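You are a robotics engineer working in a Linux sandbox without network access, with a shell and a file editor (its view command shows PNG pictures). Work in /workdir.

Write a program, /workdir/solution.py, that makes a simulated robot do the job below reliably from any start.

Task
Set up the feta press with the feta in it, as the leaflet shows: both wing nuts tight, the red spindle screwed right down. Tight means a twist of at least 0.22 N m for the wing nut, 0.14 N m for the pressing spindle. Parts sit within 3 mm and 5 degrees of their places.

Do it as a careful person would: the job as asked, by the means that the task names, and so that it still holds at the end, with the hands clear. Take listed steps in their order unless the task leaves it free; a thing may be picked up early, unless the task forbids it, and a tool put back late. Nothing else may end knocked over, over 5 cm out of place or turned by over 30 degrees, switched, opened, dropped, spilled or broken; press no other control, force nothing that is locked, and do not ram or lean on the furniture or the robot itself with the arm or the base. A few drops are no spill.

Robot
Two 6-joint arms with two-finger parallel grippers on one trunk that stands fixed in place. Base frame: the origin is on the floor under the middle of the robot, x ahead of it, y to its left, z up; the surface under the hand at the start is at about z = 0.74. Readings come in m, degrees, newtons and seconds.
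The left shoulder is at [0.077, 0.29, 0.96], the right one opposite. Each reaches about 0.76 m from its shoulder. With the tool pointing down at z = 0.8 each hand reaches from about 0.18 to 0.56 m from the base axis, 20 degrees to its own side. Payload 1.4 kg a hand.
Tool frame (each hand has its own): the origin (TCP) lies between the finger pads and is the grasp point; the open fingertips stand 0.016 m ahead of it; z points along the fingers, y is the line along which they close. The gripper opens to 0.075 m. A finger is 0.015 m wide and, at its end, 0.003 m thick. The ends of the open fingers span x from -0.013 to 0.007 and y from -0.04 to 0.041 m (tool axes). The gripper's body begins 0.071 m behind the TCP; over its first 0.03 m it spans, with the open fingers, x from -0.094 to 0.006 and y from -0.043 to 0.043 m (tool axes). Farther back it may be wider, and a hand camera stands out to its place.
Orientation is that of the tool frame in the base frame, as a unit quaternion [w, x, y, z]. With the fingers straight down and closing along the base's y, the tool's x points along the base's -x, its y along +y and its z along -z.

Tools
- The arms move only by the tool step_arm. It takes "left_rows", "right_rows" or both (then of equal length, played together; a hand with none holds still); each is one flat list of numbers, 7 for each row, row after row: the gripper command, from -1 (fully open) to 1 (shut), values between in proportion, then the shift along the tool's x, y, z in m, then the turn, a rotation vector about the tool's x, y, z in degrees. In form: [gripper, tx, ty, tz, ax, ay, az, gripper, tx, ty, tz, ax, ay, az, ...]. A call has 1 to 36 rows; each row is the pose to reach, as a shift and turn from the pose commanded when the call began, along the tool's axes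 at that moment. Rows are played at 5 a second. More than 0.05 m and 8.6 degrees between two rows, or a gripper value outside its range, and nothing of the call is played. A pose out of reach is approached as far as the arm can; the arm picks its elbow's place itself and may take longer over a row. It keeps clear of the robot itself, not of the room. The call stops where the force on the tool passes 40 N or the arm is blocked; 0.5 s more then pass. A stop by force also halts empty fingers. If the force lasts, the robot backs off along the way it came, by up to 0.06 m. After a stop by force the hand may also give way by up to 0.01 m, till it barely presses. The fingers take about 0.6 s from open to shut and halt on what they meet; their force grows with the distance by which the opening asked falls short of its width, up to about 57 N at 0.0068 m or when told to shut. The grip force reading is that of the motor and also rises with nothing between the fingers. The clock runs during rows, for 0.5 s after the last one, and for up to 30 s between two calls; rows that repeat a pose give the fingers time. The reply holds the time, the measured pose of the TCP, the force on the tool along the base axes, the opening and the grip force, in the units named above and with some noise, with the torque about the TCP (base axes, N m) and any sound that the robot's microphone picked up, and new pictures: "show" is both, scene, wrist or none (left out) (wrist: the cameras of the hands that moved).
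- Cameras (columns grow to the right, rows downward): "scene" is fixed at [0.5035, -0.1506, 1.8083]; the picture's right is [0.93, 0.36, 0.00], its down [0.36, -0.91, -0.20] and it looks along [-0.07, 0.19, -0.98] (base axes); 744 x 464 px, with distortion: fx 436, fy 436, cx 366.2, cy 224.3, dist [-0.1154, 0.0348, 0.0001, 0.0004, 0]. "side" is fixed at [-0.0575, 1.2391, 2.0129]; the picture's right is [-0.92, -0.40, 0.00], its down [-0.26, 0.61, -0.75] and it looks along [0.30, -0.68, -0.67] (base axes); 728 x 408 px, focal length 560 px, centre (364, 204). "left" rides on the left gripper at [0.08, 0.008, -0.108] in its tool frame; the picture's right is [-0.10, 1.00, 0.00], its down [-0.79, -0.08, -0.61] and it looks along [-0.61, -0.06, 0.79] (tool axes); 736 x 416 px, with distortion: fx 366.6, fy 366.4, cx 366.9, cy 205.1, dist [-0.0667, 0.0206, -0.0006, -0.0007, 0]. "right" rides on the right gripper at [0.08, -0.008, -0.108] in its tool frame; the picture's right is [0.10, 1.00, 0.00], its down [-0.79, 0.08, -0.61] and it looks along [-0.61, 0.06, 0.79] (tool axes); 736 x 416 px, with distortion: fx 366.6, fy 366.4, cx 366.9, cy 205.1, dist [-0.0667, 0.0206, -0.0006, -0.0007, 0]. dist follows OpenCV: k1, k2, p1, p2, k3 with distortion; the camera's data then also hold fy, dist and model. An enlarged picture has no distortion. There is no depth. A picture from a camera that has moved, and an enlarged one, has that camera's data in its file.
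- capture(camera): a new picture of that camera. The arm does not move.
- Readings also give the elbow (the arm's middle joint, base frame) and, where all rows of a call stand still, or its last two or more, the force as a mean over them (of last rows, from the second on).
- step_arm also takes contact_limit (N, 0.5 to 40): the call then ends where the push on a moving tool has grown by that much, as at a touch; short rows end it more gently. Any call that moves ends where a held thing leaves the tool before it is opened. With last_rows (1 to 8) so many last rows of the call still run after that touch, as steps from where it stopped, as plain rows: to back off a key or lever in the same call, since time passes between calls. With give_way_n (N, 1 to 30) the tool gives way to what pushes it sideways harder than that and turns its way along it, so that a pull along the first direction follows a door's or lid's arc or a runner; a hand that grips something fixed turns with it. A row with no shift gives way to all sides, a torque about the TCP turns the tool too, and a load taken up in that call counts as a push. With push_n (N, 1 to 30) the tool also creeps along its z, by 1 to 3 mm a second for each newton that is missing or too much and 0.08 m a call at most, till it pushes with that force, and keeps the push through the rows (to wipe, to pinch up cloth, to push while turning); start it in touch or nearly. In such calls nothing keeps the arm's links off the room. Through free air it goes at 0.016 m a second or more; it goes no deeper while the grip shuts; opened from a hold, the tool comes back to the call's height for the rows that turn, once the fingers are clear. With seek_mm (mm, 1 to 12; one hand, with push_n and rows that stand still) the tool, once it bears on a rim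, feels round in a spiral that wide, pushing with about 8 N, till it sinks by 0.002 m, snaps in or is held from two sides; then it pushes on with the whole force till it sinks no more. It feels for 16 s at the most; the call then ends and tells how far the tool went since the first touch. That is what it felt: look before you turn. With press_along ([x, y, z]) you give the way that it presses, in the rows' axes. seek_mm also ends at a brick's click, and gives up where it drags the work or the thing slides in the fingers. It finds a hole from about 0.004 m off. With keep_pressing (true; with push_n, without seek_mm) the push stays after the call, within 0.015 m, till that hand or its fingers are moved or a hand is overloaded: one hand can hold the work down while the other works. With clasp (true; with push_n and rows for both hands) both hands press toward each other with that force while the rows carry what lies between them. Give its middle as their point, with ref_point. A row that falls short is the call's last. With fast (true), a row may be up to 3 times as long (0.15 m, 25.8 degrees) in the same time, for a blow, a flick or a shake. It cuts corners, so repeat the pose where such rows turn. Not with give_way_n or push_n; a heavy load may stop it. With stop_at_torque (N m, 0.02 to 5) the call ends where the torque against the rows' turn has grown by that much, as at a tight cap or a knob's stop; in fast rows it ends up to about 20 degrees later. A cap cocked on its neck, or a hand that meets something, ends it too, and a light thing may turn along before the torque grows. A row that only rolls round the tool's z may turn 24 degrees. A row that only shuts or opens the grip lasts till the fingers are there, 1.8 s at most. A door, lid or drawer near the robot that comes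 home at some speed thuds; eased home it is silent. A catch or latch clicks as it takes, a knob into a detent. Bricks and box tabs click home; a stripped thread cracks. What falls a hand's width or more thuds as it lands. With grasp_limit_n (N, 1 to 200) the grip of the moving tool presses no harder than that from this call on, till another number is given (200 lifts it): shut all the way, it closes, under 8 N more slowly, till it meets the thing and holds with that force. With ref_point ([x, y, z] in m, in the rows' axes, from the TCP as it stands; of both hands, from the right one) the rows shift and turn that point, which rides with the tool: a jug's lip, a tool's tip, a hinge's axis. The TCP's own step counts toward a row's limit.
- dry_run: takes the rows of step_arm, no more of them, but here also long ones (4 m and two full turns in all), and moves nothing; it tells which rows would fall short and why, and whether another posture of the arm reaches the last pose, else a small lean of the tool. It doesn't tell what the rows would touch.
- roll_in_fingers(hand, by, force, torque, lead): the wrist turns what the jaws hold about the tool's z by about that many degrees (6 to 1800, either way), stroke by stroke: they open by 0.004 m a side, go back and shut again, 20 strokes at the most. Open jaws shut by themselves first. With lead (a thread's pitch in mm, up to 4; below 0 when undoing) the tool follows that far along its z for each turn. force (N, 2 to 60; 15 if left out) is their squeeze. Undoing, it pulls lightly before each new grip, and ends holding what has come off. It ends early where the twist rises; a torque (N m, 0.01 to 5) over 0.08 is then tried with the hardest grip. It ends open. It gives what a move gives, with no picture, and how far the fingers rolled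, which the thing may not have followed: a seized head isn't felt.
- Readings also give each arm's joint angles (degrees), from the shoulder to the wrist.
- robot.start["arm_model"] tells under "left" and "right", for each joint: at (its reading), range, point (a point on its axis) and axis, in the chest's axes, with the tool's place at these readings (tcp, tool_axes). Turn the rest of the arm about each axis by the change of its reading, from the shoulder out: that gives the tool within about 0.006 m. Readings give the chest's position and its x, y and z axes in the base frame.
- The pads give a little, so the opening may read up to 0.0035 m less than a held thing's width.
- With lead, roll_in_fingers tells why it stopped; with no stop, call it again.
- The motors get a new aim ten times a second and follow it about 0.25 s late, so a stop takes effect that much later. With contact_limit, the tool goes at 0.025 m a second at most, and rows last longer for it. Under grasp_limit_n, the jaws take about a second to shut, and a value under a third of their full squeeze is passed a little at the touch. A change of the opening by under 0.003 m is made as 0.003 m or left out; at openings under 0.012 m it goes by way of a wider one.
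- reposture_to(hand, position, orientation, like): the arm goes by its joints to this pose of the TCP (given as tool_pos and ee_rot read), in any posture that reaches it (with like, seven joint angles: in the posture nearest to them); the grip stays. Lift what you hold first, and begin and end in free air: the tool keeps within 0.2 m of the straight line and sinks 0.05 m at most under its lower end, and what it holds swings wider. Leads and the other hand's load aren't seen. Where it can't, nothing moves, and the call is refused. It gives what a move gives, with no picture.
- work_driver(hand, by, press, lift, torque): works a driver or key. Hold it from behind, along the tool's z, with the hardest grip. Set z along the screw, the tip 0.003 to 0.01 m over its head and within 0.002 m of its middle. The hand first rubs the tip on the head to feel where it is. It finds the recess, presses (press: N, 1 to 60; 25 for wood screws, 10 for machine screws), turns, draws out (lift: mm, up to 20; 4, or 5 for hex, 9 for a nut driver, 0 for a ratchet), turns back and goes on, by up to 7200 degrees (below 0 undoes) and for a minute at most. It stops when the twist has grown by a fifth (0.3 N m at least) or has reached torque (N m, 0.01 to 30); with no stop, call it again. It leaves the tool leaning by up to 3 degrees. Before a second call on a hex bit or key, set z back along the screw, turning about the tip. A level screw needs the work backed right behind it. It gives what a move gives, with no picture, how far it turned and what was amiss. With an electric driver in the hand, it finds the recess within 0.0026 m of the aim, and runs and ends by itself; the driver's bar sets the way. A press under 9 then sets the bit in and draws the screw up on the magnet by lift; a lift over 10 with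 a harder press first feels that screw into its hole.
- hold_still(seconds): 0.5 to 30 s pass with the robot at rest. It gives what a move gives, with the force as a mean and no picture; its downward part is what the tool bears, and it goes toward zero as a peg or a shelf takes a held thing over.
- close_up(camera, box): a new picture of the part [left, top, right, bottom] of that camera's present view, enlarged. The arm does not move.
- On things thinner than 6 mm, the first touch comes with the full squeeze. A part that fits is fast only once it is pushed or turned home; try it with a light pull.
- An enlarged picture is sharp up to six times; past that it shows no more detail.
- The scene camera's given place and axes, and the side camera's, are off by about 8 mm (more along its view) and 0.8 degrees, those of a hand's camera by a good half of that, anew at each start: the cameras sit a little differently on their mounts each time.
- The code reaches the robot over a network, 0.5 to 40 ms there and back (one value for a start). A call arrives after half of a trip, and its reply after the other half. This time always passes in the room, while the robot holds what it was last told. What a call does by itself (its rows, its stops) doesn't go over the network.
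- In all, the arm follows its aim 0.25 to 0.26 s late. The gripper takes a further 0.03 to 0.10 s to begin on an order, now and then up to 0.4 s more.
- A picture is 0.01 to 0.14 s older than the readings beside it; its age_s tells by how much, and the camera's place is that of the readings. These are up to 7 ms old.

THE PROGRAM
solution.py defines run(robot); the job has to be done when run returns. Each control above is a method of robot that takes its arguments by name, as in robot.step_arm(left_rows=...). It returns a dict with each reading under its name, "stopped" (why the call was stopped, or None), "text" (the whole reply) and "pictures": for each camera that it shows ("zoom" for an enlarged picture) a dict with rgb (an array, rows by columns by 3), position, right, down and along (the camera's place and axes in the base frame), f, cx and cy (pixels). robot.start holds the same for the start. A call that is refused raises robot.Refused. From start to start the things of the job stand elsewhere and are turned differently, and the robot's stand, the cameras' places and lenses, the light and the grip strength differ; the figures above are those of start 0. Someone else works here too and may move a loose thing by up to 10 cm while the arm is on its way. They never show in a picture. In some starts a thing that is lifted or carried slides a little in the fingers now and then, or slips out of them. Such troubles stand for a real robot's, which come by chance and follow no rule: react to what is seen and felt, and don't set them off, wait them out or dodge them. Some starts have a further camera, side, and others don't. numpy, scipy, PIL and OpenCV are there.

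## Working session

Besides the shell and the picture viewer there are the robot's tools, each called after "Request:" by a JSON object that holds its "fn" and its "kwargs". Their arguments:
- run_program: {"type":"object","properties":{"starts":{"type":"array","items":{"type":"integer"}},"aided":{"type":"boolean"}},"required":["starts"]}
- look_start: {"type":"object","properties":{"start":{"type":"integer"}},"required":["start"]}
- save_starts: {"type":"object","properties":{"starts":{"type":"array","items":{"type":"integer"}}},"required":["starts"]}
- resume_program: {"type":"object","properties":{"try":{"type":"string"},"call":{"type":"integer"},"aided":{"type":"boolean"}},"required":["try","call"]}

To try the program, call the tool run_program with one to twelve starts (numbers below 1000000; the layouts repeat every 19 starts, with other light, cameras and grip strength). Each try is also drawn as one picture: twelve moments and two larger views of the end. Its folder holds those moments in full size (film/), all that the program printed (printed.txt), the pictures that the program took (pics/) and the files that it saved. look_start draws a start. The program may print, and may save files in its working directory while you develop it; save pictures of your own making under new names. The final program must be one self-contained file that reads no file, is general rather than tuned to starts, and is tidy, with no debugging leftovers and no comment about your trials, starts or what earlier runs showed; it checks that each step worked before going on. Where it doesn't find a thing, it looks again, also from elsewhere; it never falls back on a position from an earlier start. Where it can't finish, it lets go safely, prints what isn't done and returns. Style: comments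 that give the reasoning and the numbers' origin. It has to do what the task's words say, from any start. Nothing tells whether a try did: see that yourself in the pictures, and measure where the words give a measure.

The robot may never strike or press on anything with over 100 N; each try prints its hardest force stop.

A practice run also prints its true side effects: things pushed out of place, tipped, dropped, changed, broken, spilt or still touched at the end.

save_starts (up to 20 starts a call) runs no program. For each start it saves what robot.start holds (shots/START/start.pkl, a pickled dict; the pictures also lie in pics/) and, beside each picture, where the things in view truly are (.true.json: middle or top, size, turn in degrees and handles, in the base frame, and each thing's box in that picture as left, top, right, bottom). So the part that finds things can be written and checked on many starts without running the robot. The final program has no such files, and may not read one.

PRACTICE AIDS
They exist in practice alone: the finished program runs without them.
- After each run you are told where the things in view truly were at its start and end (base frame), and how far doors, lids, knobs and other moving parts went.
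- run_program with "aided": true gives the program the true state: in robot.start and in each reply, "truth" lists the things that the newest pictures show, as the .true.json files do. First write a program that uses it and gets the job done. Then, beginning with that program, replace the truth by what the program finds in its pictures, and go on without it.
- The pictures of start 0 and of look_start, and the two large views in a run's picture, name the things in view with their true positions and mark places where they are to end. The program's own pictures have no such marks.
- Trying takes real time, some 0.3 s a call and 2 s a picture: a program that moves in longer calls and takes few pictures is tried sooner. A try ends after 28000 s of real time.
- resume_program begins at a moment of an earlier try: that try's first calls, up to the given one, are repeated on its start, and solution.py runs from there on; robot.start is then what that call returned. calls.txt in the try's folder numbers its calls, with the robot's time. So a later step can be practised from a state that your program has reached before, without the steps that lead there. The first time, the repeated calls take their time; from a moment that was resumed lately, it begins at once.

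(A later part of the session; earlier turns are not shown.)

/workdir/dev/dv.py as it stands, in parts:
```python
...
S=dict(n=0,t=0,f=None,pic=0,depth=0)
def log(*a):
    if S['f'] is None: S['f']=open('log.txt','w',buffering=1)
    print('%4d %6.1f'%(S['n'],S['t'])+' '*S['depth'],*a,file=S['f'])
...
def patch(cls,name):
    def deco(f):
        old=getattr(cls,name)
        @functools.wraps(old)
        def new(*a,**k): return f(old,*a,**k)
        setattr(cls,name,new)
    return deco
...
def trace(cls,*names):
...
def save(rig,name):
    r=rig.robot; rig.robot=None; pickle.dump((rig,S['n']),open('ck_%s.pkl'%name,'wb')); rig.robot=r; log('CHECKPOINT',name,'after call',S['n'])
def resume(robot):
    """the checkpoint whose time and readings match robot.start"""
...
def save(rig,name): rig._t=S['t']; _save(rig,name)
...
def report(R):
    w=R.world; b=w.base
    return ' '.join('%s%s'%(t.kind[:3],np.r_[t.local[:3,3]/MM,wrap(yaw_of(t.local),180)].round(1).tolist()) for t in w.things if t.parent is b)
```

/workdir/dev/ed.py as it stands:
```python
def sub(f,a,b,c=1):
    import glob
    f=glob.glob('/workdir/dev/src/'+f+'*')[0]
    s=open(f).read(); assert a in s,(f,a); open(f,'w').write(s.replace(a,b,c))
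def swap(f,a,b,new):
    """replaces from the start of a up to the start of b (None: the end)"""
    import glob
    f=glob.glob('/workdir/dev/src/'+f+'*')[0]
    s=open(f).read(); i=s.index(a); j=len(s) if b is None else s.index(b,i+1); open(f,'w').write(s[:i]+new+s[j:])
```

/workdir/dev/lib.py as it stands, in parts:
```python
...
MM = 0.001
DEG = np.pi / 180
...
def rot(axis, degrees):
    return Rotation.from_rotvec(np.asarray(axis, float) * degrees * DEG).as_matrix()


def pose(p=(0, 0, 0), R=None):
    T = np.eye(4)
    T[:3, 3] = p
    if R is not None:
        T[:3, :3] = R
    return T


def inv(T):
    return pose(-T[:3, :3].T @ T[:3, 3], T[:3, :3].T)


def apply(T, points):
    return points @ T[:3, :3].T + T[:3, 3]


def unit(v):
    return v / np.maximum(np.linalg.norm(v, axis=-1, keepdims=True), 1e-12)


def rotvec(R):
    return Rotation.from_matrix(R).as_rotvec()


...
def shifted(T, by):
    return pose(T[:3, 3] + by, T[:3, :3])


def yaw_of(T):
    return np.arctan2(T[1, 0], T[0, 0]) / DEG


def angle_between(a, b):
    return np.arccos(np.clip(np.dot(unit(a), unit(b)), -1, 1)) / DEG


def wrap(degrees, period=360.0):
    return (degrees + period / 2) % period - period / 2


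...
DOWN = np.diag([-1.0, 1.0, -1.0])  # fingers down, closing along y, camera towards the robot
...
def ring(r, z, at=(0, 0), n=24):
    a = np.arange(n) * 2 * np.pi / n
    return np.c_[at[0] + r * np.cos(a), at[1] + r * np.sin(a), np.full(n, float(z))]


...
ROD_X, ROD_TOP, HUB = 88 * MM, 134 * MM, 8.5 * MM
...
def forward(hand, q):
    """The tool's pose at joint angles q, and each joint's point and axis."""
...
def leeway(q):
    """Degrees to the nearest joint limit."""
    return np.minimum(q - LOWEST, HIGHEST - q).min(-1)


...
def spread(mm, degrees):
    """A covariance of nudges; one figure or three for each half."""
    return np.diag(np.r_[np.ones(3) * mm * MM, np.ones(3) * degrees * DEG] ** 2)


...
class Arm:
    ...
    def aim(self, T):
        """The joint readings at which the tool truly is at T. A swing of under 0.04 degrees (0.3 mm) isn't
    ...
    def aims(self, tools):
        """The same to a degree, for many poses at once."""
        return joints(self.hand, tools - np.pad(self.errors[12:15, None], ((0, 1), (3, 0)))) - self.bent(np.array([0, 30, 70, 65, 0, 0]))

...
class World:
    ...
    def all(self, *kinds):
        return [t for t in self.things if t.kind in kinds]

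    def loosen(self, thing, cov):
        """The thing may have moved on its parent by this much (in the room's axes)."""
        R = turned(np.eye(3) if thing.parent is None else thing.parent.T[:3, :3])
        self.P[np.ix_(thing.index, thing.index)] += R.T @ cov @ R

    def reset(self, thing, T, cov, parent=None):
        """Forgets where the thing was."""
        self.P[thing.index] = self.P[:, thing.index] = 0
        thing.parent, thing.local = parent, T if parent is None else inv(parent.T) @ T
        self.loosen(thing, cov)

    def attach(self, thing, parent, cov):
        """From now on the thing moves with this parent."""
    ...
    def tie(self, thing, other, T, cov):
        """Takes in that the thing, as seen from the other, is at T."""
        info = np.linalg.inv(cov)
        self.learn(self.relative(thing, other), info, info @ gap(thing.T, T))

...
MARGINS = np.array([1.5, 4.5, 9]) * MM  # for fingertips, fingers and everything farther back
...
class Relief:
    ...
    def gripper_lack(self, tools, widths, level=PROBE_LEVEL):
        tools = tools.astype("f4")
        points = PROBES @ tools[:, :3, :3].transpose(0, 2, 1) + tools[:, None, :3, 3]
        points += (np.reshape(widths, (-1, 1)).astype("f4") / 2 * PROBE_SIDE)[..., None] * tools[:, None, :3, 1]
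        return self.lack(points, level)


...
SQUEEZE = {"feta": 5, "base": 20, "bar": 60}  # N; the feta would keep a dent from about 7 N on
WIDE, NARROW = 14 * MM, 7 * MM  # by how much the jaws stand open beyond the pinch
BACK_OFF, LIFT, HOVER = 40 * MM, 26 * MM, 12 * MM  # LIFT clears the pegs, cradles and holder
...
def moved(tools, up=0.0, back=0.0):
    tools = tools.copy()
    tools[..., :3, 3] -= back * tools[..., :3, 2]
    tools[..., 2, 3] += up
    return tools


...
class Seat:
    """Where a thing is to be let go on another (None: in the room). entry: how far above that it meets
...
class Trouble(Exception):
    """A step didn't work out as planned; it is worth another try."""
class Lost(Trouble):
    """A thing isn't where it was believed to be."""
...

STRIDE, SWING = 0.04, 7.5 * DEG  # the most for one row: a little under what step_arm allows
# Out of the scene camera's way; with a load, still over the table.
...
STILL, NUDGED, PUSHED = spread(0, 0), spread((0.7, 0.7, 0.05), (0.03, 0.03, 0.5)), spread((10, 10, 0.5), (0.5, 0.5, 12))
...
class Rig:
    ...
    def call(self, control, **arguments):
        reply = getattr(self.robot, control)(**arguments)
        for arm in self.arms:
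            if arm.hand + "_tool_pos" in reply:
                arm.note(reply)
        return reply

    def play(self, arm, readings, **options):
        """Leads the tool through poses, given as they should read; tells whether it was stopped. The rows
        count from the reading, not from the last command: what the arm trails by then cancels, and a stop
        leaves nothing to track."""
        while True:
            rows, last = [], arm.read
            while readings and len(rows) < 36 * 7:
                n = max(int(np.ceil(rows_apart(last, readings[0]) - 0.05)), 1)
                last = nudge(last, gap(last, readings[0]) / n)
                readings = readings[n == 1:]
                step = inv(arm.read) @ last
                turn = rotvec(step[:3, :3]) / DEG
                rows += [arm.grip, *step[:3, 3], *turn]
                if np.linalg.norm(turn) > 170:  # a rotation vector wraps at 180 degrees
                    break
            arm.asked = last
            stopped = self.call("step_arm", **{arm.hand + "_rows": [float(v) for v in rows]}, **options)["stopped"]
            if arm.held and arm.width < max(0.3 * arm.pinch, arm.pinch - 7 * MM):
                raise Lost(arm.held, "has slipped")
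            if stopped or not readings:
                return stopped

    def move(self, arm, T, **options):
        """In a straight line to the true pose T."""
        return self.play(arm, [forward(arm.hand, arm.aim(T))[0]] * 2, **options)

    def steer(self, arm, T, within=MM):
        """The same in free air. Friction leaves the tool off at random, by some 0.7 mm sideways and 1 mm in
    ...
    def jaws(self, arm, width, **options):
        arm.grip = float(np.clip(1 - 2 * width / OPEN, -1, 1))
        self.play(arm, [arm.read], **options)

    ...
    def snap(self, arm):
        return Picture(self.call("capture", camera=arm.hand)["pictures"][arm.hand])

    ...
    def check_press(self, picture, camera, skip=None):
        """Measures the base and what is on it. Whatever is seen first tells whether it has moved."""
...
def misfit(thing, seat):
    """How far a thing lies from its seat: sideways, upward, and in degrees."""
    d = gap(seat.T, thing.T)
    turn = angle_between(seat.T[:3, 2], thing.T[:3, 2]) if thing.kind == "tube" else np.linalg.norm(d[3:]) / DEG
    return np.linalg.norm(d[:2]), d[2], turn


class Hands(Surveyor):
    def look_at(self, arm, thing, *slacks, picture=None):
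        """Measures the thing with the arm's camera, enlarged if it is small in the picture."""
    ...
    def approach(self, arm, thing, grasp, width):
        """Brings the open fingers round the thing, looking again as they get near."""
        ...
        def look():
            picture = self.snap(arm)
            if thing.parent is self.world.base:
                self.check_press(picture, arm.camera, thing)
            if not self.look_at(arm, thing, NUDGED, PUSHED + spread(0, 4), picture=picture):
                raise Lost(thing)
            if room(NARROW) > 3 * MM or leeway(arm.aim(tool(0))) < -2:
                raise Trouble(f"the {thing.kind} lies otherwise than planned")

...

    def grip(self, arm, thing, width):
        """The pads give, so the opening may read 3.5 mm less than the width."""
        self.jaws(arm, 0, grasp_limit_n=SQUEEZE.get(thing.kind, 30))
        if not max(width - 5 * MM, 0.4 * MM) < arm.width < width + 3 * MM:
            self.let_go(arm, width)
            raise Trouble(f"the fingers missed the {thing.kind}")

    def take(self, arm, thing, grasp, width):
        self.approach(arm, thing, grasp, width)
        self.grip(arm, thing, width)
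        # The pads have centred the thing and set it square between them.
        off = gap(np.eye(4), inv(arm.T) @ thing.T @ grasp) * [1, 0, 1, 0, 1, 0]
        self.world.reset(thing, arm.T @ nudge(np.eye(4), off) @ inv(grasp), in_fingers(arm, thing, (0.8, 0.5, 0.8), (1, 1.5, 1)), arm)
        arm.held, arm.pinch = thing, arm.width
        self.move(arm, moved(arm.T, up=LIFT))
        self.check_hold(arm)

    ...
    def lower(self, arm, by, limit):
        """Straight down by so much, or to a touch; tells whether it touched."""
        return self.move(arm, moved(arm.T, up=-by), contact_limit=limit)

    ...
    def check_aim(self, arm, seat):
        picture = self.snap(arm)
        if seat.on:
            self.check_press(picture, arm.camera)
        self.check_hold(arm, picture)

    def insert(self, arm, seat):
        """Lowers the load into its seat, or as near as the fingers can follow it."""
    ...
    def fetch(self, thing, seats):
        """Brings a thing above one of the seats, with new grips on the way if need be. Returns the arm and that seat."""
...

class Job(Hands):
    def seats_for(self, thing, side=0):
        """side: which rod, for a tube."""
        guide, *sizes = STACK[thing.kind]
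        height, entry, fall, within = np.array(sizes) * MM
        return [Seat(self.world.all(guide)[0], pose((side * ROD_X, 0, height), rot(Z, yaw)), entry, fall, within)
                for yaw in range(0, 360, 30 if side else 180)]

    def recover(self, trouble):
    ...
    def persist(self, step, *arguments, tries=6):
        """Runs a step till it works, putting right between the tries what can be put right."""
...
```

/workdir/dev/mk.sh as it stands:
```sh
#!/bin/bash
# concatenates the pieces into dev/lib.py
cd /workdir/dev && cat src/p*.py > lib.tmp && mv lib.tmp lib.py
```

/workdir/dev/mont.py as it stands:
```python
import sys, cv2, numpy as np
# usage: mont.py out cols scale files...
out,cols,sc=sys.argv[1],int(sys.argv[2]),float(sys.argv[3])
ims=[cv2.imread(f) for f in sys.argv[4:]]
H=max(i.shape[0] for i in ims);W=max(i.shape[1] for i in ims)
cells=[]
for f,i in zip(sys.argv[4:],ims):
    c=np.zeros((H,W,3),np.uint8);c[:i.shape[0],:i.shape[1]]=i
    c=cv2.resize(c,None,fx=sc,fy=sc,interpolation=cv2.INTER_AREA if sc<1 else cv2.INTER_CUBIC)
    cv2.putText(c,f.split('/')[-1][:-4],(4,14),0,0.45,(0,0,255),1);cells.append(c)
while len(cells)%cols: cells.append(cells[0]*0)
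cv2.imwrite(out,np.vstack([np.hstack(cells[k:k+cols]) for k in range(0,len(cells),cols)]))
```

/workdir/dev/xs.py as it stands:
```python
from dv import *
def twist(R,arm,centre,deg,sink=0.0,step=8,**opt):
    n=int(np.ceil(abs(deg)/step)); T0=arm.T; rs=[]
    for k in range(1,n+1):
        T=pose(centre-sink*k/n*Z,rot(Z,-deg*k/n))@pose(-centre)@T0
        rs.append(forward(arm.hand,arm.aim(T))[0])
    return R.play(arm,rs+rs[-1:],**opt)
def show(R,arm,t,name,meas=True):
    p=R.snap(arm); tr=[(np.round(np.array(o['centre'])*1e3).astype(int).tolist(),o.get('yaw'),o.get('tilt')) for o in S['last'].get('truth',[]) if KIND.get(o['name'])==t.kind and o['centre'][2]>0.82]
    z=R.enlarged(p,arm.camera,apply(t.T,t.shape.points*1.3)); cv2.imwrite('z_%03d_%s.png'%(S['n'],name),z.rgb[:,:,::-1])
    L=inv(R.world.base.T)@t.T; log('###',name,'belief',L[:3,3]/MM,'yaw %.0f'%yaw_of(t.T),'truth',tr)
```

```bash
cd /workdir; dev/lg 022_start8 0 9999 250; python3 dev/mont.py /tmp/m.png 3 0.5 runs/022_start8/z_*.png
```

```text
 372 0.0 resumed /workdir/runs/021_start8/ck_nuthover.pkl 0.0003662277660169128
 373 502.2 step l 2 p [309.4 184.4 896.4] q [-15 0 125 55 -1 -101] w15.9 g27 F [-0.3, -0.2, -0.2] M [-0.04, 0.0, 0.04] 
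 374 503.2 step l 2 p [309.4 185. 894.1] q [-15 0 125 55 0 -101] w15.9 g27 F [-0.3, -0.4, -0.4] M [-0.02, -0.02, -0.03] 
 374 503.2 steer miss [-0.2 -0.2 -0.7 0.1 0. -0.2]
 376 503.2 ### above belief [-88.3 -0.1 136.3] yaw 86 truth [([305, 190, 887], 86.0, 0)]
 377 504.4 step l 2 {'contact_limit': 4} p [309.2 184.7 889.2] q [-15 1 126 53 -1 -101] w15.9 g28 F [-0.3, 0.4, -1.5] M [-0.04, 0.08, 0.0] STOP stopped in row 1 (left hand): touch; the commanded pose now lies on the row's line, as far along as the to
 379 504.4 ### touch belief [-88.5 -0.3 131.4] yaw 86 truth [([306, 190, 883], 86.0, 0)]
 380 506.6 step l 8 {'push_n': 3} p [309.3 185.3 888.2] q [-16 8 118 54 -1 -53] w15.9 g27 F [-0.7, 2.1, 4.0] M [0.07, 0.15, 0.02] 
 382 506.6 ### turn belief [-88.2 -0.1 130.4] yaw 36 truth [([306, 190, 883], 37.0, 0)]
 383 508.9 step l 8 {'push_n': 3} p [309.4 185.5 887.8] q [-22 12 113 54 -2 -9] w15.9 g27 F [0.0, -0.6, 5.7] M [0.04, -0.04, 0.06] 
 385 508.9 ### turn belief [-88.2 -0.3 130.1] yaw -14 truth [([306, 190, 883], -13.0, 0)]
 386 511.1 step l 8 {'push_n': 3} p [309.7 185.7 887.5] q [-29 11 114 55 -2 35] w15.9 g27 F [0.6, -1.3, 1.8] M [0.01, -0.11, 0.05] 
 388 511.1 ### turn belief [-88.1 -0.2 129.8] yaw -64 truth [([306, 190, 882], -62.0, 0)]
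 389 513.3 step l 8 {'push_n': 3} p [309.6 185.6 887.4] q [-33 4 122 54 -1 81] w15.9 g27 F [0.4, -0.8, 5.2] M [-0.05, 0.08, 0.04] 
 391 513.3 ### turn belief [-88.4 -0.1 129.6] yaw -114 truth [([306, 190, 882], -112.0, 0)]
 392 514.5 step l 2 {'contact_limit': 4} p [309.7 185.5 887.7] q [-33 5 122 54 -1 80] w15.9 g27 F [-0.1, -0.2, 0.2] M [-0.05, -0.05, -0.05] STOP stopped in row 2 (left hand): touch; the commanded pose now lies on the row's line, as far along as the t
 394 514.5 ### pull belief [-88.4 -0.3 129.9] yaw -114 truth [([306, 190, 882], -112.0, 0)]
```

```bash
cd /workdir; cat > solution.py <<'EOF'
import sys; sys.path.insert(0,'/workdir/dev')
from xs import *
def run(robot):
    R,name=resume(robot); w=R.world; base=w.base; arm,seat,nut=R.job
    try:
        R.steer(arm,moved(seat.T@inv(nut.local),up=3*MM),0.5*MM)
        R.lower(arm,14*MM,4)
        g=pose((0,0,19*MM),np.diag([-1.,1,-1]))
        stopped=twist(R,arm,seat.T[:3,3],200,push_n=3)
        for k in range(10):
            w.attach(nut,base,spread((0.3,0.3,1),(0.3,0.3,3))); arm.held=None
            nut.local=pose(np.r_[seat.local[:2,3],nut.local[2,3]],rot(Z,yaw_of(nut.local)))
            R.jaws(arm,0.054)
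            if stopped: break
            R.look_at(arm,nut,STILL,spread((.1,.1,1),(.1,.1,10))); show(R,arm,nut,'free')
            twist(R,arm,seat.T[:3,3],-180)
            T=min([nut.T@pose(R=rot(Z,a))@g for a in (0,180)],key=lambda T:np.linalg.norm(gap(T,arm.T)[3:]))
            R.steer(arm,T)
            if k==2: R.job=arm,seat,nut; save(R,'mid')
            R.jaws(arm,0,grasp_limit_n=60); w.attach(nut,arm,STILL); arm.held=nut; arm.pinch=arm.width
            stopped=twist(R,arm,seat.T[:3,3],180,sink=0.75*MM,step=6,stop_at_torque=0.25)
            if stopped: r=R.call('hold_still',seconds=1)
        R.look_at(arm,nut,STILL,spread((.1,.1,1),(.1,.1,10))); show(R,arm,nut,'end'); save(R,'snug')
    except Exception as e:
        log(repr(e) if isinstance(e,Trouble) else traceback.format_exc()[-900:]); print(repr(e))
EOF
```

```text
(no output)
```

Request:
{"fn": "resume_program", "kwargs": {"try": "021_start8", "call": 372, "aided": true}}

```text
start 8: the program ran to its end; ended at 691 s after 123 calls; force stops 0; side effects: fp nut0 is still touched; picture: runs/023_start8/film.png
truly, at the start (base frame, m): press base middle [0.385, 0.229, 0.807], turned -154.0 degrees; drip tray middle [0.508, 0.477, 0.761], turned -90.0 degrees; drain plate middle [0.386, 0.478, 0.766], turned -90.0 degrees; cheese mould middle [0.27, 0.422, 0.779], turned -105.0 degrees; feta block middle [0.45, 0.04, 0.772], turned 146.0 degrees; pressing plate middle [0.329, 0.044, 0.767], turned 105.0 degrees; cross bar middle [0.551, -0.053, 0.769], turned -92.0 degrees; spacer tube middle [0.347, 0.608, 0.795], turned -90.0 degrees; spacer tube middle [0.447, 0.608, 0.795], turned -90.0 degrees; wing nut middle [0.371, -0.045, 0.76], turned 23.0 degrees; wing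 nut middle [0.334, -0.145, 0.76], turned -159.0 degrees; pressing spindle middle [0.482, -0.148, 0.773], turned 96.0 degrees; red lead middle [0.556, -0.31, 0.743]; blue lead middle [0.556, -0.46, 0.743]; white prep board middle [0.397, 0.513, 0.753], turned -90.0 degrees; green prep board middle [0.431, -0.049, 0.757], turned -92.0 degrees
truly, at the end (base frame, m): press base middle [0.384, 0.228, 0.807], turned -153.0 degrees; drip tray middle [0.385, 0.228, 0.773], turned -153.0 degrees; drain plate middle [0.385, 0.228, 0.782], turned 27.0 degrees; cheese mould middle [0.385, 0.228, 0.801], turned -153.0 degrees; pressing plate middle [0.385, 0.228, 0.829], turned 27.0 degrees; cross bar middle [0.384, 0.228, 0.857], turned 27.0 degrees; spacer tube middle [0.462, 0.268, 0.807], turned -7.0 degrees; spacer tube middle [0.306, 0.189, 0.807], turned 20.0 degrees; wing nut middle [0.306, 0.189, 0.876], turned -107.0 degrees; wing nut middle [0.336, -0.144, 0.76], turned -159.0 degrees; pressing spindle middle [0.483, -0.148, 0.773], turned 96.0 degrees; green prep board middle [0.431, -0.049, 0.757], turned -92.0 degrees; white prep board middle [0.397, 0.513, 0.753], turned -90.0 degrees; feta press leaflet middle [0.726, 0.214, 0.873], turned -93.0 degrees
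```

```bash
cd /workdir; dev/lg 023_start8 0 9999 330 | grep "###\|torque\|push\|hold\|text\|grasp_l\|CHECK" | sed 's/ q \[[^]]*\]//'; python3 dev/mont.py /tmp/m.png 3 0.5 $(ls runs/023_start8/z_*.png | sed -n '1p;4p;$p')
```

```text
 376 512.0 step l 36 {'push_n': 3} p [309.7 185.9 888.4] w15.9 g27 F [-0.3, -1.0, 1.7] M [0.1, -0.14, 0.04] 
 377 515.4 step l 14 {'push_n': 3} p [309.7 185.3 887.9] w15.9 g27 F [-0.2, -0.6, 4.5] M [-0.1, -0.02, 0.05] 
 382 516.4 ### free belief [-87.9 0.1 131.] yaw -112 truth [([306, 190, 882], -111.0, 0)]
 386 525.0 step l 1 {'grasp_limit_n': 60} p [310. 186.2 890.] w15.5 g56 F [0.16, -0.18, -0.07] M [-0.03, -0.04, 0.02] 
 387 531.4 step l 29 {'stop_at_torque': 0.25} p [309.5 183.9 889.2] w15.5 g56 F [0.3, -0.8, 1.9] M [0.07, 0.14, 0.05] 
 388 532.3 step l 2 {'stop_at_torque': 0.25} p [309.2 184.9 889.3] w15.5 g56 F [2.0, -1.5, -0.3] M [0.26, 0.25, 0.05] 
 393 533.2 ### free belief [-88.2 -0. 130.7] yaw 68 truth [([306, 190, 882], 68.0, 0)]
 397 541.9 step l 1 {'grasp_limit_n': 60} p [309.9 185.4 889.6] w15.5 g56 F [0.0, 0.49, 0.86] M [0.02, -0.01, -0.02] 
 398 548.2 step l 29 {'stop_at_torque': 0.25} p [309.8 184.8 888.8] w15.5 g56 F [0.5, -2.1, 2.1] M [0.07, -0.04, 0.05] 
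 399 549.1 step l 2 {'stop_at_torque': 0.25} p [309.4 184.4 888.9] w15.5 g56 F [1.4, -0.4, 1.2] M [-0.13, 0.03, 0.02] 
 404 550.1 ### free belief [-88.2 -0.1 130.2] yaw -113 truth [([306, 190, 881], -112.0, 0)]
 407 557.7 CHECKPOINT mid after call 407
 408 558.8 step l 1 {'grasp_limit_n': 60} p [309.9 184.9 889.9] w15.5 g56 F [0.3, 0.18, -0.08] M [-0.07, -0.01, 0.06] 
 409 565.2 step l 29 {'stop_at_torque': 0.25} p [310. 184.8 889.1] w15.5 g56 F [1.8, -1.4, 3.6] M [0.05, 0.37, 0.04] 
 410 566.1 step l 2 {'stop_at_torque': 0.25} p [310.1 185.2 889.2] w15.5 g56 F [0.0, -0.8, 0.6] M [-0.06, -0.1, 0.01] 
 415 567.1 ### free belief [-88.1 -0.5 129.8] yaw 68 truth [([306, 189, 880], 69.0, 0)]
 421 577.7 step l 1 {'grasp_limit_n': 60} p [310.4 185.9 887.7] w15.5 g56 F [-0.31, -0.42, -0.14] M [-0.01, 0.0, -0.01] 
 422 584.0 step l 29 {'stop_at_torque': 0.25} p [309.5 183.4 887.2] w15.5 g55 F [1.1, -1.7, 0.3] M [-0.13, 0.0, 0.06] 
 423 585.0 step l 2 {'stop_at_torque': 0.25} p [308.9 183.9 887.1] w15.5 g56 F [-0.7, -1.0, 0.0] M [-0.04, 0.01, 0.02] 
 428 585.9 ### free belief [-88.1 -0.7 129.1] yaw -112 truth [([306, 189, 880], -111.0, 0)]
 433 595.5 step l 1 {'grasp_limit_n': 60} p [309.8 184.3 887.2] w15.5 g56 F [0.26, -0.4, -0.09] M [-0.07, -0.05, -0.04] 
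 434 601.8 step l 29 {'stop_at_torque': 0.25} p [310.3 185.2 886.4] w15.5 g56 F [-0.4, -1.5, 3.7] M [-0.05, -0.16, 0.05] 
 435 602.8 step l 2 {'stop_at_torque': 0.25} p [309.6 185.1 886.7] w15.9 g56 F [3.1, -1.3, 0.6] M [0.16, 0.47, 0.05] 
 440 603.7 ### free belief [-88.2 -0.6 128.7] yaw 68 truth [([306, 189, 879], 69.0, 0)]
 444 612.4 step l 1 {'grasp_limit_n': 60} p [310.1 184.7 888.2] w15.5 g56 F [-0.65, -0.09, 0.1] M [-0.01, -0.05, -0.04] 
 445 618.7 step l 29 {'stop_at_torque': 0.25} p [309.7 184.7 887.1] w15.5 g57 F [-1.0, -0.9, 0.5] M [-0.04, -0.09, 0.07] 
 446 619.7 step l 2 {'stop_at_torque': 0.25} p [309.2 184.3 887.3] w15.5 g56 F [0.9, -0.8, 1.2] M [-0.11, 0.05, 0.03] 
 451 620.6 ### free belief [-88.3 -0.6 128.1] yaw -112 truth [([306, 189, 878], -111.0, 0)]
 456 630.5 step l 1 {'grasp_limit_n': 60} p [310.4 185.5 887.6] w15.5 g56 F [-0.44, 0.08, 0.16] M [0.0, -0.04, -0.04] 
 457 636.9 step l 29 {'stop_at_torque': 0.25} p [309.3 183.5 886.3] w15.9 g56 F [0.3, -0.6, 5.4] M [-0.02, 0.02, 0.06] 
 458 637.8 step l 2 {'stop_at_torque': 0.25} p [309.7 184.5 886.5] w15.9 g56 F [0.1, -3.3, 4.4] M [0.0, 0.11, 0.0] 
 463 639.2 ### free belief [-88. -0.4 127.5] yaw 68 truth [([306, 189, 878], 68.0, 0)]
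 467 648.0 step l 1 {'grasp_limit_n': 60} p [310.3 185. 886.6] w15.5 g56 F [0.12, 1.16, 0.71] M [-0.06, 0.05, -0.02] 
 468 654.4 step l 29 {'stop_at_torque': 0.25} p [309.5 183.8 885.8] w15.9 g56 F [1.5, -2.3, 4.3] M [0.06, 0.33, 0.04] 
 469 655.3 step l 2 {'stop_at_torque': 0.25} p [309.1 184.1 885.7] w15.9 g56 F [0.6, 0.1, 2.6] M [-0.11, 0.14, 0.03] 
 474 656.4 ### free belief [-88.2 -0.2 127.1] yaw -112 truth [([306, 189, 877], -112.0, 0)]
 478 665.3 step l 1 {'grasp_limit_n': 60} p [310.1 184.9 885.8] w15.5 g56 F [0.0, -0.14, -0.01] M [0.01, 0.02, 0.04] 
 479 671.7 step l 29 {'stop_at_torque': 0.25} p [309.3 183.7 884.9] w15.5 g56 F [1.5, -1.7, 0.8] M [-0.08, 0.36, 0.05] 
 480 672.6 step l 2 {'stop_at_torque': 0.25} p [310. 184.9 884.8] w15.5 g56 F [-0.7, -2.9, 4.2] M [-0.06, 0.05, 0.05] 
 485 674.4 ### free belief [-88.3 -0.3 126.4] yaw 69 truth [([306, 189, 877], 69.0, 0)]
 489 683.3 step l 1 {'grasp_limit_n': 60} p [310.3 185.3 885.8] w15.5 g56 F [-1.96, 0.33, 0.1] M [-0.01, -0.27, 0.05] 
 490 689.6 step l 29 {'stop_at_torque': 0.25} p [309. 182.9 884.8] w15.5 g56 F [2.4, -1.7, 1.5] M [0.18, 0.34, 0.01] 
 491 690.6 step l 2 {'stop_at_torque': 0.25} p [309.3 184.6 884.7] w15.5 g57 F [-1.0, 0.4, -0.6] M [-0.04, -0.06, 0.04] 
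 495 690.6 ### end belief [-87.7 0. 125.5] yaw -109 truth [([306, 189, 876], -107.0, 0)]
 495 690.6 CHECKPOINT snug after call 495
```

```bash
cd /workdir
cat > solution.py <<'EOF'
import sys; sys.path.insert(0,'/workdir/dev')
from xs import *
def run(robot):
    R,name=resume(robot); w=R.world; base=w.base; arm,seat,nut=R.job
    try:
        g=pose((0,0,19*MM),np.diag([-1.,1,-1]))
        for k in range(4):
            twist(R,arm,seat.T[:3,3],-180 if arm.q[5]>40 else -1)
            T=min([nut.T@pose(R=rot(Z,a))@g for a in (0,180)],key=lambda T:np.linalg.norm(gap(T,arm.T)[3:]))
            R.steer(arm,T)
            R.jaws(arm,0,grasp_limit_n=60); w.attach(nut,arm,STILL); arm.held=nut; arm.pinch=arm.width
            y0=yaw_of(arm.T)
            stopped=twist(R,arm,seat.T[:3,3],170,sink=0.6*MM,step=6,stop_at_torque=0.2)
            log('### turned %.1f'%wrap(y0-yaw_of(arm.T)))
            if stopped: break
            w.attach(nut,base,spread((0.3,0.3,1),(0.3,0.3,3))); arm.held=None
            nut.local=pose(np.r_[seat.local[:2,3],nut.local[2,3]],rot(Z,yaw_of(nut.local)))
            R.jaws(arm,0.054); R.look_at(arm,nut,STILL,spread((.1,.1,1),(.1,.1,10))); show(R,arm,nut,'free')
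        R.call('hold_still',seconds=1); save(R,'stop')
        for k in range(16):
            R.call('step_arm',left_rows=[1,0,0,0,0,0,2,1,0,0,0,0,0,4]+[1,0,0,0,0,0,4]*4); R.snap(arm)
            log('### turned %.1f'%wrap(y0-yaw_of(arm.T)),[(o['name'][:5],o['yaw']) for o in S['last']['truth'] if o['name'] in('press base','wing nut')])
    except Exception as e:
        log(repr(e) if isinstance(e,Trouble) else traceback.format_exc()[-900:]); print(repr(e))
EOF
```

```text
(no output)
```

Request:
{"fn": "resume_program", "kwargs": {"try": "023_start8", "call": 495, "aided": true}}

```text
start 8: the program ran to its end; ended at 769 s after 62 calls; force stops 0; side effects: fp nut0 is still touched; fp tube0 does not stay where it was left; picture: runs/024_start8/film.png
truly, at the start (base frame, m): press base middle [0.385, 0.229, 0.807], turned -154.0 degrees; drip tray middle [0.508, 0.477, 0.761], turned -90.0 degrees; drain plate middle [0.386, 0.478, 0.766], turned -90.0 degrees; cheese mould middle [0.27, 0.422, 0.779], turned -105.0 degrees; feta block middle [0.45, 0.04, 0.772], turned 146.0 degrees; pressing plate middle [0.329, 0.044, 0.767], turned 105.0 degrees; cross bar middle [0.551, -0.053, 0.769], turned -92.0 degrees; spacer tube middle [0.347, 0.608, 0.795], turned -90.0 degrees; spacer tube middle [0.447, 0.608, 0.795], turned -90.0 degrees; wing nut middle [0.371, -0.045, 0.76], turned 23.0 degrees; wing nut middle [0.334, -0.145, 0.76], turned -159.0 degrees; pressing spindle middle [0.482, -0.148, 0.773], turned 96.0 degrees; red lead middle [0.556, -0.31, 0.743]; blue lead middle [0.556, -0.46, 0.743]; white prep board middle [0.397, 0.513, 0.753], turned -90.0 degrees; green prep board middle [0.431, -0.049, 0.757], turned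 -92.0 degrees
truly, at the end (base frame, m): press base middle [0.407, 0.203, 0.81], turned -173.0 degrees; drip tray middle [0.409, 0.202, 0.776], turned -173.0 degrees; drain plate middle [0.408, 0.203, 0.785], turned 7.0 degrees; cheese mould middle [0.408, 0.202, 0.804], turned -173.0 degrees; pressing plate middle [0.407, 0.202, 0.832], turned 7.0 degrees; cross bar middle [0.405, 0.202, 0.86], turned 7.0 degrees; spacer tube middle [0.494, 0.213, 0.812], turned -27.0 degrees; spacer tube middle [0.32, 0.192, 0.808], turned 0.0 degrees; wing nut middle [0.318, 0.191, 0.876], turned 27.0 degrees; wing nut middle [0.336, -0.144, 0.76], turned -159.0 degrees; pressing spindle middle [0.483, -0.148, 0.773], turned 96.0 degrees; green prep board middle [0.431, -0.049, 0.757], turned -92.0 degrees; white prep board middle [0.397, 0.513, 0.753], turned -90.0 degrees; feta press leaflet middle [0.726, 0.214, 0.873], turned -93.0 degrees
```

```bash
cd /workdir; dev/lg 024_start8 0 9999 400 | grep "###\|torque\|push\|hold\|text\|grasp_l\|CHECK\|l 6 " | sed 's/ p \[[^]]*\] q \[[^]]*\]//'
```

```text
 499 699.2 step l 1 {'grasp_limit_n': 60} w15.5 g56 F [2.37, 0.52, 4.45] M [-0.03, 0.23, -0.01] 
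 500 705.6 step l 29 {'stop_at_torque': 0.2} w15.5 g56 F [0.1, -2.6, 8.1] M [-0.13, 0.15, 0.02] 
 501 706.3 step l 1 {'stop_at_torque': 0.2} w15.5 g56 F [-0.8, -3.9, 7.6] M [0.03, 0.04, 0.01] 
 501 706.3 ### turned 169.9
 506 708.1 ### free belief [-87.8 0.4 125.8] yaw -93 truth [([306, 189, 876], -93.0, 0)]
 510 717.0 step l 1 {'grasp_limit_n': 60} w15.5 g56 F [0.94, 0.63, -0.03] M [-0.06, 0.19, -0.04] 
 511 723.5 step l 29 {'stop_at_torque': 0.2} w15.5 g56 F [-1.2, 0.6, -0.3] M [-0.08, -0.11, 0.09] 
 512 724.2 step l 1 {'stop_at_torque': 0.2} w15.5 g56 F [0.7, -0.7, -0.3] M [-0.24, 0.25, 0.04] 
 512 724.2 ### turned 170.0
 517 725.2 ### free belief [-88.3 -0.4 125.1] yaw 101 truth [([306, 189, 875], 102.0, 0)]
 523 736.0 step l 1 {'grasp_limit_n': 60} w15.5 g56 F [0.17, 0.08, 0.09] M [0.0, 0.05, 0.0] 
 524 739.0 step l 29 {'stop_at_torque': 0.2} w15.5 g56 F [0.6, 0.6, 1.4] M [-0.1, -0.18, 0.01] STOP stopped in row 7 (left hand): the torque grew by the amount asked; the commanded pose is now the measured one
 524 739.0 ### turned 31.5
 525 740.5 hold l 0 {'seconds': 1} w15.5 g56 F [0.9, 0.42, 0.88] M [-0.03, 0.0, -0.05] 
 525 740.5 CHECKPOINT stop after call 525
 526 742.3 step l 6 w15.5 g56 F [-1.69, 0.53, 0.16] M [-0.05, -0.11, 0.15] 
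 527 742.3 ### turned 33.1 [('press', -153.0), ('wing ', 70.0), ('wing ', -159.0)]
 528 744.1 step l 6 w15.5 g56 F [-1.92, 0.27, 0.06] M [-0.06, -0.19, 0.15] 
 529 744.1 ### turned 37.2 [('press', -153.0), ('wing ', 70.0), ('wing ', -159.0)]
 530 745.9 step l 6 w15.5 g56 F [-1.98, 0.45, 0.22] M [-0.05, -0.19, 0.1] 
 531 745.9 ### turned 41.5 [('press', -153.0), ('wing ', 70.0), ('wing ', -159.0)]
 532 747.6 step l 6 w15.2 g56 F [-1.61, 0.67, 0.16] M [-0.09, -0.16, 0.06] 
 533 747.6 ### turned 45.6 [('press', -153.0), ('wing ', 70.0), ('wing ', -159.0)]
 534 749.4 step l 6 w15.2 g56 F [-2.54, 0.26, 0.04] M [-0.16, -0.18, 0.17] 
 535 749.4 ### turned 49.1 [('press', -153.0), ('wing ', 69.0), ('wing ', -159.0)]
 536 751.2 step l 6 w15.2 g56 F [-2.78, 1.07, -0.19] M [-0.25, -0.34, 0.26] 
 537 751.2 ### turned 52.8 [('press', -153.0), ('wing ', 66.0), ('wing ', -159.0)]
 538 753.0 step l 6 w15.2 g56 F [-1.2, 1.19, 0.11] M [-0.38, 0.01, 0.28] 
 539 753.0 ### turned 56.3 [('press', -153.0), ('wing ', 63.0), ('wing ', -159.0)]
 540 754.7 step l 6 w15.2 g56 F [-2.02, 1.39, -0.17] M [-0.39, -0.09, 0.35] 
 541 754.7 ### turned 60.1 [('press', -153.0), ('wing ', 59.0), ('wing ', -159.0)]
 542 756.5 step l 6 w15.2 g56 F [-2.82, 1.88, -0.16] M [-0.21, -0.49, 0.46] 
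 543 756.5 ### turned 63.5 [('press', -153.0), ('wing ', 56.0), ('wing ', -159.0)]
 544 758.3 step l 6 w15.2 g56 F [-1.42, 1.78, 0.29] M [-0.29, -0.02, 0.53] 
 545 758.3 ### turned 67.0 [('press', -154.0), ('wing ', 52.0), ('wing ', -159.0)]
 546 760.0 step l 6 w15.2 g56 F [-0.84, 2.39, 0.02] M [-0.37, -0.15, 0.55] 
 547 760.0 ### turned 71.0 [('press', -155.0), ('wing ', 49.0), ('wing ', -159.0)]
 548 761.8 step l 6 w15.2 g56 F [2.46, 4.47, 1.57] M [-0.49, 0.35, 0.23] 
 549 761.8 ### turned 77.0 [('press', -158.0), ('wing ', 43.0), ('wing ', -159.0)]
 550 763.6 step l 6 w15.2 g56 F [3.85, 4.28, 3.41] M [-0.58, 0.33, 0.25] 
 551 763.6 ### turned 80.7 [('press', -161.0), ('wing ', 39.0), ('wing ', -159.0)]
 552 765.4 step l 6 w15.2 g56 F [3.35, 4.89, 5.6] M [-0.46, 0.35, 0.25] 
 553 765.4 ### turned 85.0 [('press', -165.0), ('wing ', 35.0), ('wing ', -159.0)]
 554 767.2 step l 6 w15.2 g56 F [3.76, 4.3, 5.4] M [-0.46, 0.36, 0.24] 
 555 767.2 ### turned 88.9 [('press', -169.0), ('wing ', 31.0), ('wing ', -159.0)]
 556 768.9 step l 6 w15.2 g56 F [5.2, 4.14, 5.29] M [-0.44, 0.39, 0.23] 
 557 768.9 ### turned 93.0 [('press', -173.0), ('wing ', 27.0), ('wing ', -159.0)]
```

```bash
cd /workdir
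cat > solution.py <<'EOF'
import sys; sys.path.insert(0,'/workdir/dev')
from xs import *
def run(robot):
    R,name=resume(robot); w=R.world; base=w.base; arm,seat,nut=R.job
    def z(tag): L=inv(base.T)@nut.T; log('###',tag,L[:3,3]/MM,'tilt %.1f'%angle_between(L[:3,2],Z),'F',arm.force)
    try:
        for off,tilt in [((3.5,0),0),((0,2.5),0),((-2,0),0),((0,-1.3),0),((0,0),6),((0,0),0)]:
            T=seat.T@pose(np.r_[off,0]*MM,rot(X,tilt))
            R.steer(arm,moved(T@inv(nut.local),up=3*MM),0.4*MM); z('above %s %s'%(off,tilt))
            R.lower(arm,8*MM,4); z('down')
            R.play(arm,[arm.read]*4,push_n=3); z('pushed')
            s=R.move(arm,moved(arm.T,up=6*MM),contact_limit=4); z('pull %s'%bool(s))
            if s: break
        else:
          for k in range(6):
            R.steer(arm,moved(seat.T@inv(nut.local),up=3*MM),0.4*MM); R.lower(arm,8*MM,4); z('down')
            twist(R,arm,seat.T[:3,3],10*2**k,push_n=3)
            s=R.move(arm,moved(arm.T,up=6*MM),contact_limit=4); z('pull %d %s'%(10*2**k,bool(s)))
            if s: break
    except Exception as e:
        log(repr(e) if isinstance(e,Trouble) else traceback.format_exc()[-900:]); print(repr(e))
EOF
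```

```text
(no output)
```

Request:
{"fn": "resume_program", "kwargs": {"try": "021_start8", "call": 372}}

```text
start 8: the program ran to its end; ended at 516 s after 14 calls; force stops 0; side effects: fp nut0 is still touched; picture: runs/025_start8/film.png
truly, at the start (base frame, m): press base middle [0.385, 0.229, 0.807], turned -154.0 degrees; drip tray middle [0.508, 0.477, 0.761], turned -90.0 degrees; drain plate middle [0.386, 0.478, 0.766], turned -90.0 degrees; cheese mould middle [0.27, 0.422, 0.779], turned -105.0 degrees; feta block middle [0.45, 0.04, 0.772], turned 146.0 degrees; pressing plate middle [0.329, 0.044, 0.767], turned 105.0 degrees; cross bar middle [0.551, -0.053, 0.769], turned -92.0 degrees; spacer tube middle [0.347, 0.608, 0.795], turned -90.0 degrees; spacer tube middle [0.447, 0.608, 0.795], turned -90.0 degrees; wing nut middle [0.371, -0.045, 0.76], turned 23.0 degrees; wing nut middle [0.334, -0.145, 0.76], turned -159.0 degrees; pressing spindle middle [0.482, -0.148, 0.773], turned 96.0 degrees; red lead middle [0.556, -0.31, 0.743]; blue lead middle [0.556, -0.46, 0.743]; white prep board middle [0.397, 0.513, 0.753], turned -90.0 degrees; green prep board middle [0.431, -0.049, 0.757], turned -92.0 degrees
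truly, at the end (base frame, m): press base middle [0.384, 0.229, 0.807], turned -154.0 degrees; drip tray middle [0.384, 0.229, 0.773], turned -155.0 degrees; drain plate middle [0.383, 0.229, 0.782], turned 26.0 degrees; cheese mould middle [0.384, 0.229, 0.801], turned -154.0 degrees; pressing plate middle [0.384, 0.229, 0.829], turned 26.0 degrees; cross bar middle [0.384, 0.229, 0.857], turned 26.0 degrees; spacer tube middle [0.463, 0.267, 0.807], turned -8.0 degrees; spacer tube middle [0.305, 0.192, 0.807], turned 18.0 degrees; wing nut middle [0.305, 0.191, 0.883], turned 83.0 degrees; wing nut middle [0.336, -0.144, 0.76], turned -159.0 degrees; pressing spindle middle [0.483, -0.148, 0.773], turned 96.0 degrees; green prep board middle [0.431, -0.049, 0.757], turned -92.0 degrees; white prep board middle [0.397, 0.513, 0.753], turned -90.0 degrees; feta press leaflet middle [0.726, 0.214, 0.873], turned -93.0 degrees
```

```bash
cd /workdir; dev/lg 025_start8 0 9999 400 | grep "###\|text"
```

```text
 376 505.2 ### above (3.5, 0) 0 [-85.8 2.6 137.] tilt 0.1 F [-1.2 -0.1 -0.4]
 377 506.3 ### down [-86.3 2.1 134.3] tilt 0.1 F [-0.8 -0.2 1.8]
 378 507.6 ### pushed [-86.4 2.1 134.1] tilt 0.1 F [-0.1 0.9 4.5]
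 379 508.6 ### pull False [-86.6 2.1 138.9] tilt 0.1 F [-0.2 -0.8 -0.8]
 383 512.3 ### above (0, 2.5) 0 [-90.7 1. 137.2] tilt 0.2 F [0.6 0.7 -0.8]
 384 513.8 ### down [-88. -0.6 132.] tilt 0.6 F [1.4 1. 2.1]
 385 515.1 ### pushed [-88. -0.6 131.8] tilt 0.6 F [1.5 0. 3.3]
 386 516.1 ### pull True [-88.6 1.3 131.9] tilt 0.5 F [0. 0.4 2.9]
```

```bash
cd /workdir/dev; cat > src/p85_screw.py <<'EOF'


# --------------------------------------------------------------------------------------
# Screwing
# --------------------------------------------------------------------------------------
class Thread:
    """In mm: pitch; the height on the base at which the part meets its thread, and at which it is down;
    the height and width of the pinch on it. first, period: the turns (degrees) of the fingers round it
    at which they fit. torque: where to stop (N m). slant: the most that the tool may lean as it is set on."""

    def __init__(self, pitch, mouth, home, pinch, width, first, period, torque, slant):
        self.pitch, self.mouth, self.home, self.width = np.array([pitch, mouth, home, width]) * MM
        self.torque, self.slant = torque, slant
        # The wrist lies 44 mm beside the fingers. Leaning towards the camera brings it over the thread, which saves reach.
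        turns = [rot(Z, yaw) @ DOWN @ rot(Y, -lean) for yaw in range(first, first + 360, period) for lean in (0, 8, 16)]
        self.grasps = np.array([pose(pinch * MM * Z - 11 * MM * R[:, 2], R) for R in turns])


# The torques are half as much again as asked for, and short of the 0.55 N m that turn the whole press.
# A nut's hub creeps in the pads till a wing bears on a finger, 16 degrees on; half of that is given ahead.
THREADS = {"nut": Thread(1.25, 134, 124.8, 9.5, 17, -8, 180, 0.33, 35), "spindle": Thread(4, 124.8, 95, 56, 42.3, 0, 60, 0.22, 62)}
CLEAR_OF_WINGS = 0.06  # the opening for turning back round a nut (42 mm) or the knob (47 mm)
NOTCH = 6  # degrees a row; the torque stop acts 0.25 s late, by when this adds 0.1 N m


def screwed(centre, degrees, sink=0.0):
    """A clockwise turn, as seen from above, about the vertical through centre."""
    return pose(centre - sink * Z, rot(Z, -degrees)) @ pose(-centre)


def arcs(arm, centre, tools):
    """By how many degrees the arm can screw on from each tool pose; below zero, it can't get there."""
    free = leeway(arm.aims(np.array([screwed(centre, NOTCH * k) @ tools for k in range(35)]))) > 2.5
    return NOTCH * (np.cumprod(free, 0).sum(0) - 1)


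class Fitter(Hands):
    def turn(self, arm, centre, T, angles, pitch=0.0, **options):
        """Leads the tool through T, screwed on by each of the angles."""
        readings = [forward(arm.hand, arm.aim(screwed(centre, a, pitch * a / 360) @ T))[0] for a in angles]
        return self.play(arm, readings + readings[-1:], **options)

    def stroke(self, arm, thing, side, **options):
        """Screws the held part on as far as the arm goes, and lets go of it. Tells whether it has met the torque."""
        world, thread = self.world, THREADS[thing.kind]
        centre = apply(world.base.T, np.array([side * ROD_X, 0, thread.mouth]))
        angles = np.arange(NOTCH, arcs(arm, centre, arm.T[None])[0] + 1, NOTCH)
        stopped = self.turn(arm, centre, arm.T, angles, thread.pitch, **options) if len(angles) else None
        on_base = inv(world.base.T) @ thing.T
        world.reset(thing, world.base.T @ pose((side * ROD_X, 0, on_base[2, 3]), rot(Z, yaw_of(on_base))), spread((0.2, 0.2, 1), (0.3, 0.3, 4)), world.base)
        world.loosen(world.base, NUDGED)
        arm.held = None
        self.jaws(arm, CLEAR_OF_WINGS)
        return "torque" in (stopped or "")

    def start_thread(self, thing, side):
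        """Sets the part on its thread and gives it a first turn under a light push."""
        thread = THREADS[thing.kind]

        def suits(arm, seat, grasps):
            arc = np.zeros(len(grasps))
            upright = -grasps[:, 2, 2] > np.cos(thread.slant * DEG)
            arc[upright] = arcs(arm, seat.T[:3, 3], seat.T @ grasps[upright])
            return np.where(arc >= 70, (np.maximum(180 - arc, 0) / 90) ** 2, np.inf)

        seats = [Seat(self.world.base, pose((side * ROD_X, 0, thread.mouth), rot(Z, yaw)), suits=suits) for yaw in range(0, 360, 15)]
        arm, seat = self.fetch(thing, seats)
        for aside in np.vstack([0 * Z, 0 * Z, ring(2 * MM, 0, n=4)]):
            self.steer(arm, shifted(seat.T @ inv(thing.local), aside + 3 * MM * Z), 0.5 * MM)
            self.lower(arm, 14 * MM, 4)
            if misfit(thing, seat)[1] < -1.3 * MM:  # the thread's tapered start takes it in by 2.5 mm
                break
            self.move(arm, moved(arm.T, up=HOVER))
            self.check_aim(arm, seat)
        else:
            raise Trouble(f"the {thing.kind} doesn't find its thread")
        self.world.tie(thing, self.world.base, seat.T, spread((1, 1, 1000), 90))
        self.stroke(arm, thing, side, push_n=3)
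        self.move(arm, moved(arm.T, back=BACK_OFF))

    def next_grip(self, thing, busy):
        """The arm and grasp that allow the longest stroke; the busy arm and an upright tool are preferred."""
        thread = THREADS[thing.kind]
        tools = thing.T @ thread.grasps
        clear = Relief(self.world, [thing]).gripper_lack(tools, CLEAR_OF_WINGS) < MARGINS[0]
        arc = np.array([arcs(arm, thing.T[:3, 3], tools) for arm in self.arms]) * clear
        worth = np.minimum(arc, 190) - 500 * (1 + thread.grasps[:, 2, 2]) + 60 * np.array([[arm is busy] for arm in self.arms])
        arm, k = np.unravel_index(np.where(arc >= 2 * NOTCH, worth, -np.inf).argmax(), arc.shape)
        if arc[arm, k] < 2 * NOTCH:
            raise Trouble(f"the {thing.kind} is out of reach for turning")
        return self.arms[arm], thread.grasps[k]

    def screw_down(self, thing, side):
        """Turns the part stroke by stroke, till it has met the torque in two strokes running."""
        thread, busy, stops = THREADS[thing.kind], None, 0
        for _ in range(int((thread.mouth - thread.home) / thread.pitch * 3) + 8):
            arm, grasp = self.next_grip(thing, busy)
            if arm is busy:
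                T = thing.T @ grasp
                back = wrap(yaw_of(T[:, 1:]) - yaw_of(arm.T[:, 1:]) - 100) + 100
                self.turn(arm, thing.T[:3, 3], T, np.linspace(back, 0, int(abs(back) / 7) + 2))
                self.find_in_place(arm, thing)
                self.steer(arm, thing.T @ grasp)
            else:
                if busy:
                    self.move(busy, moved(busy.T, back=BACK_OFF))
                self.approach(arm, thing, grasp, CLEAR_OF_WINGS - WIDE)
            busy = arm
            self.grip(arm, thing, thread.width, 60)
            self.world.attach(thing, arm, STILL)
            stops = stops + 1 if self.stroke(arm, thing, side, stop_at_torque=thread.torque) else 0
            if stops == 2:
                break
        self.move(arm, moved(arm.T, back=BACK_OFF))
        self.find_in_place(arm, thing)
        high = thing.local[2, 3] - thread.home
        if stops < 2 or high > 2.5 * MM:
            raise Trouble(f"the {thing.kind} is {high / MM:.0f} mm from down and {'stuck' if stops else 'not tight'}")

    def find_in_place(self, arm, thing):
        """Measures a part on its thread, which may not have followed the fingers all the way."""
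        picture = self.snap(arm)
        self.check_press(picture, arm.camera, thing)
        if not self.look_at(arm, thing, STILL, spread((0.3, 0.3, 2), (0.5, 0.5, 15)), picture=picture):
            raise Lost(thing, "isn't on its thread")
EOF
cat > /tmp/e5.py <<'EOF'
from ed import *
sub('p70','''            rows, last = [], arm.read
''','''            rows, last, turn = [], arm.read, np.zeros(3)
''')
sub('p70','''                turn = rotvec(step[:3, :3]) / DEG
                rows += [arm.grip, *step[:3, 3], *turn]
                if np.linalg.norm(turn) > 170:  # a rotation vector wraps at 180 degrees
                    break
''','''                short = rotvec(step[:3, :3]) / DEG
                turn = min(short, short - 360 * unit(short), key=lambda v: np.linalg.norm(v - turn))  # on past 180 degrees
                rows += [arm.grip, *step[:3, 3], *turn]
''')
sub('p80','''    def grip(self, arm, thing, width):''','''    def grip(self, arm, thing, width, force):''')
sub('p80','grasp_limit_n=SQUEEZE.get(thing.kind, 30))','grasp_limit_n=force)')
sub('p80','self.grip(arm, thing, width)\n','self.grip(arm, thing, width, SQUEEZE.get(thing.kind, 30))\n')
sub('p80','''            if not self.look_at(arm, thing, NUDGED, PUSHED + spread(0, 4), picture=picture):''','''            on_thread = thing.parent is self.world.base and thing.kind in ("nut", "spindle")
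            if not self.look_at(arm, thing, *([STILL, spread((0.3, 0.3, 2), (0.5, 0.5, 15))] if on_thread else [NUDGED, PUSHED + spread(0, 4)]), picture=picture):''')
sub('p90','class Job(Hands)','class Job(Fitter)')
EOF
PYTHONPATH=. python3 /tmp/e5.py; ./mk.sh; cat >> dv.py <<'EOF'
trace(Fitter,'start_thread','screw_down')
@patch(Fitter,'stroke')
def _(old,s,arm,thing,side,**k):
    q=arm.q[5]; r=old(s,arm,thing,side,**k); log('### stroke roll %.0f..%.0f lean %.0f z %.1f'%(q,arm.q[5],angle_between(arm.T[:3,2],-Z),thing.local[2,3]/MM),r); return r
EOF
cd ..; cat > solution.py <<'EOF'
import sys; sys.path.insert(0,'/workdir/dev')
from xs import *
def run(robot):
    R,name=resume(robot); w=R.world; base=w.base
    try:
        for nut,side in zip(w.all('nut'),(1,-1)):
            R.persist(R.start_thread,nut,side,tries=3); save(R,'started%d'%side)
            R.persist(R.screw_down,nut,side,tries=2); save(R,'nut%d'%side)
    except Exception as e:
        log(repr(e) if isinstance(e,Trouble) else traceback.format_exc()[-900:]); print(repr(e))
    print(report(R))
EOF
```

```text
(no output)
```

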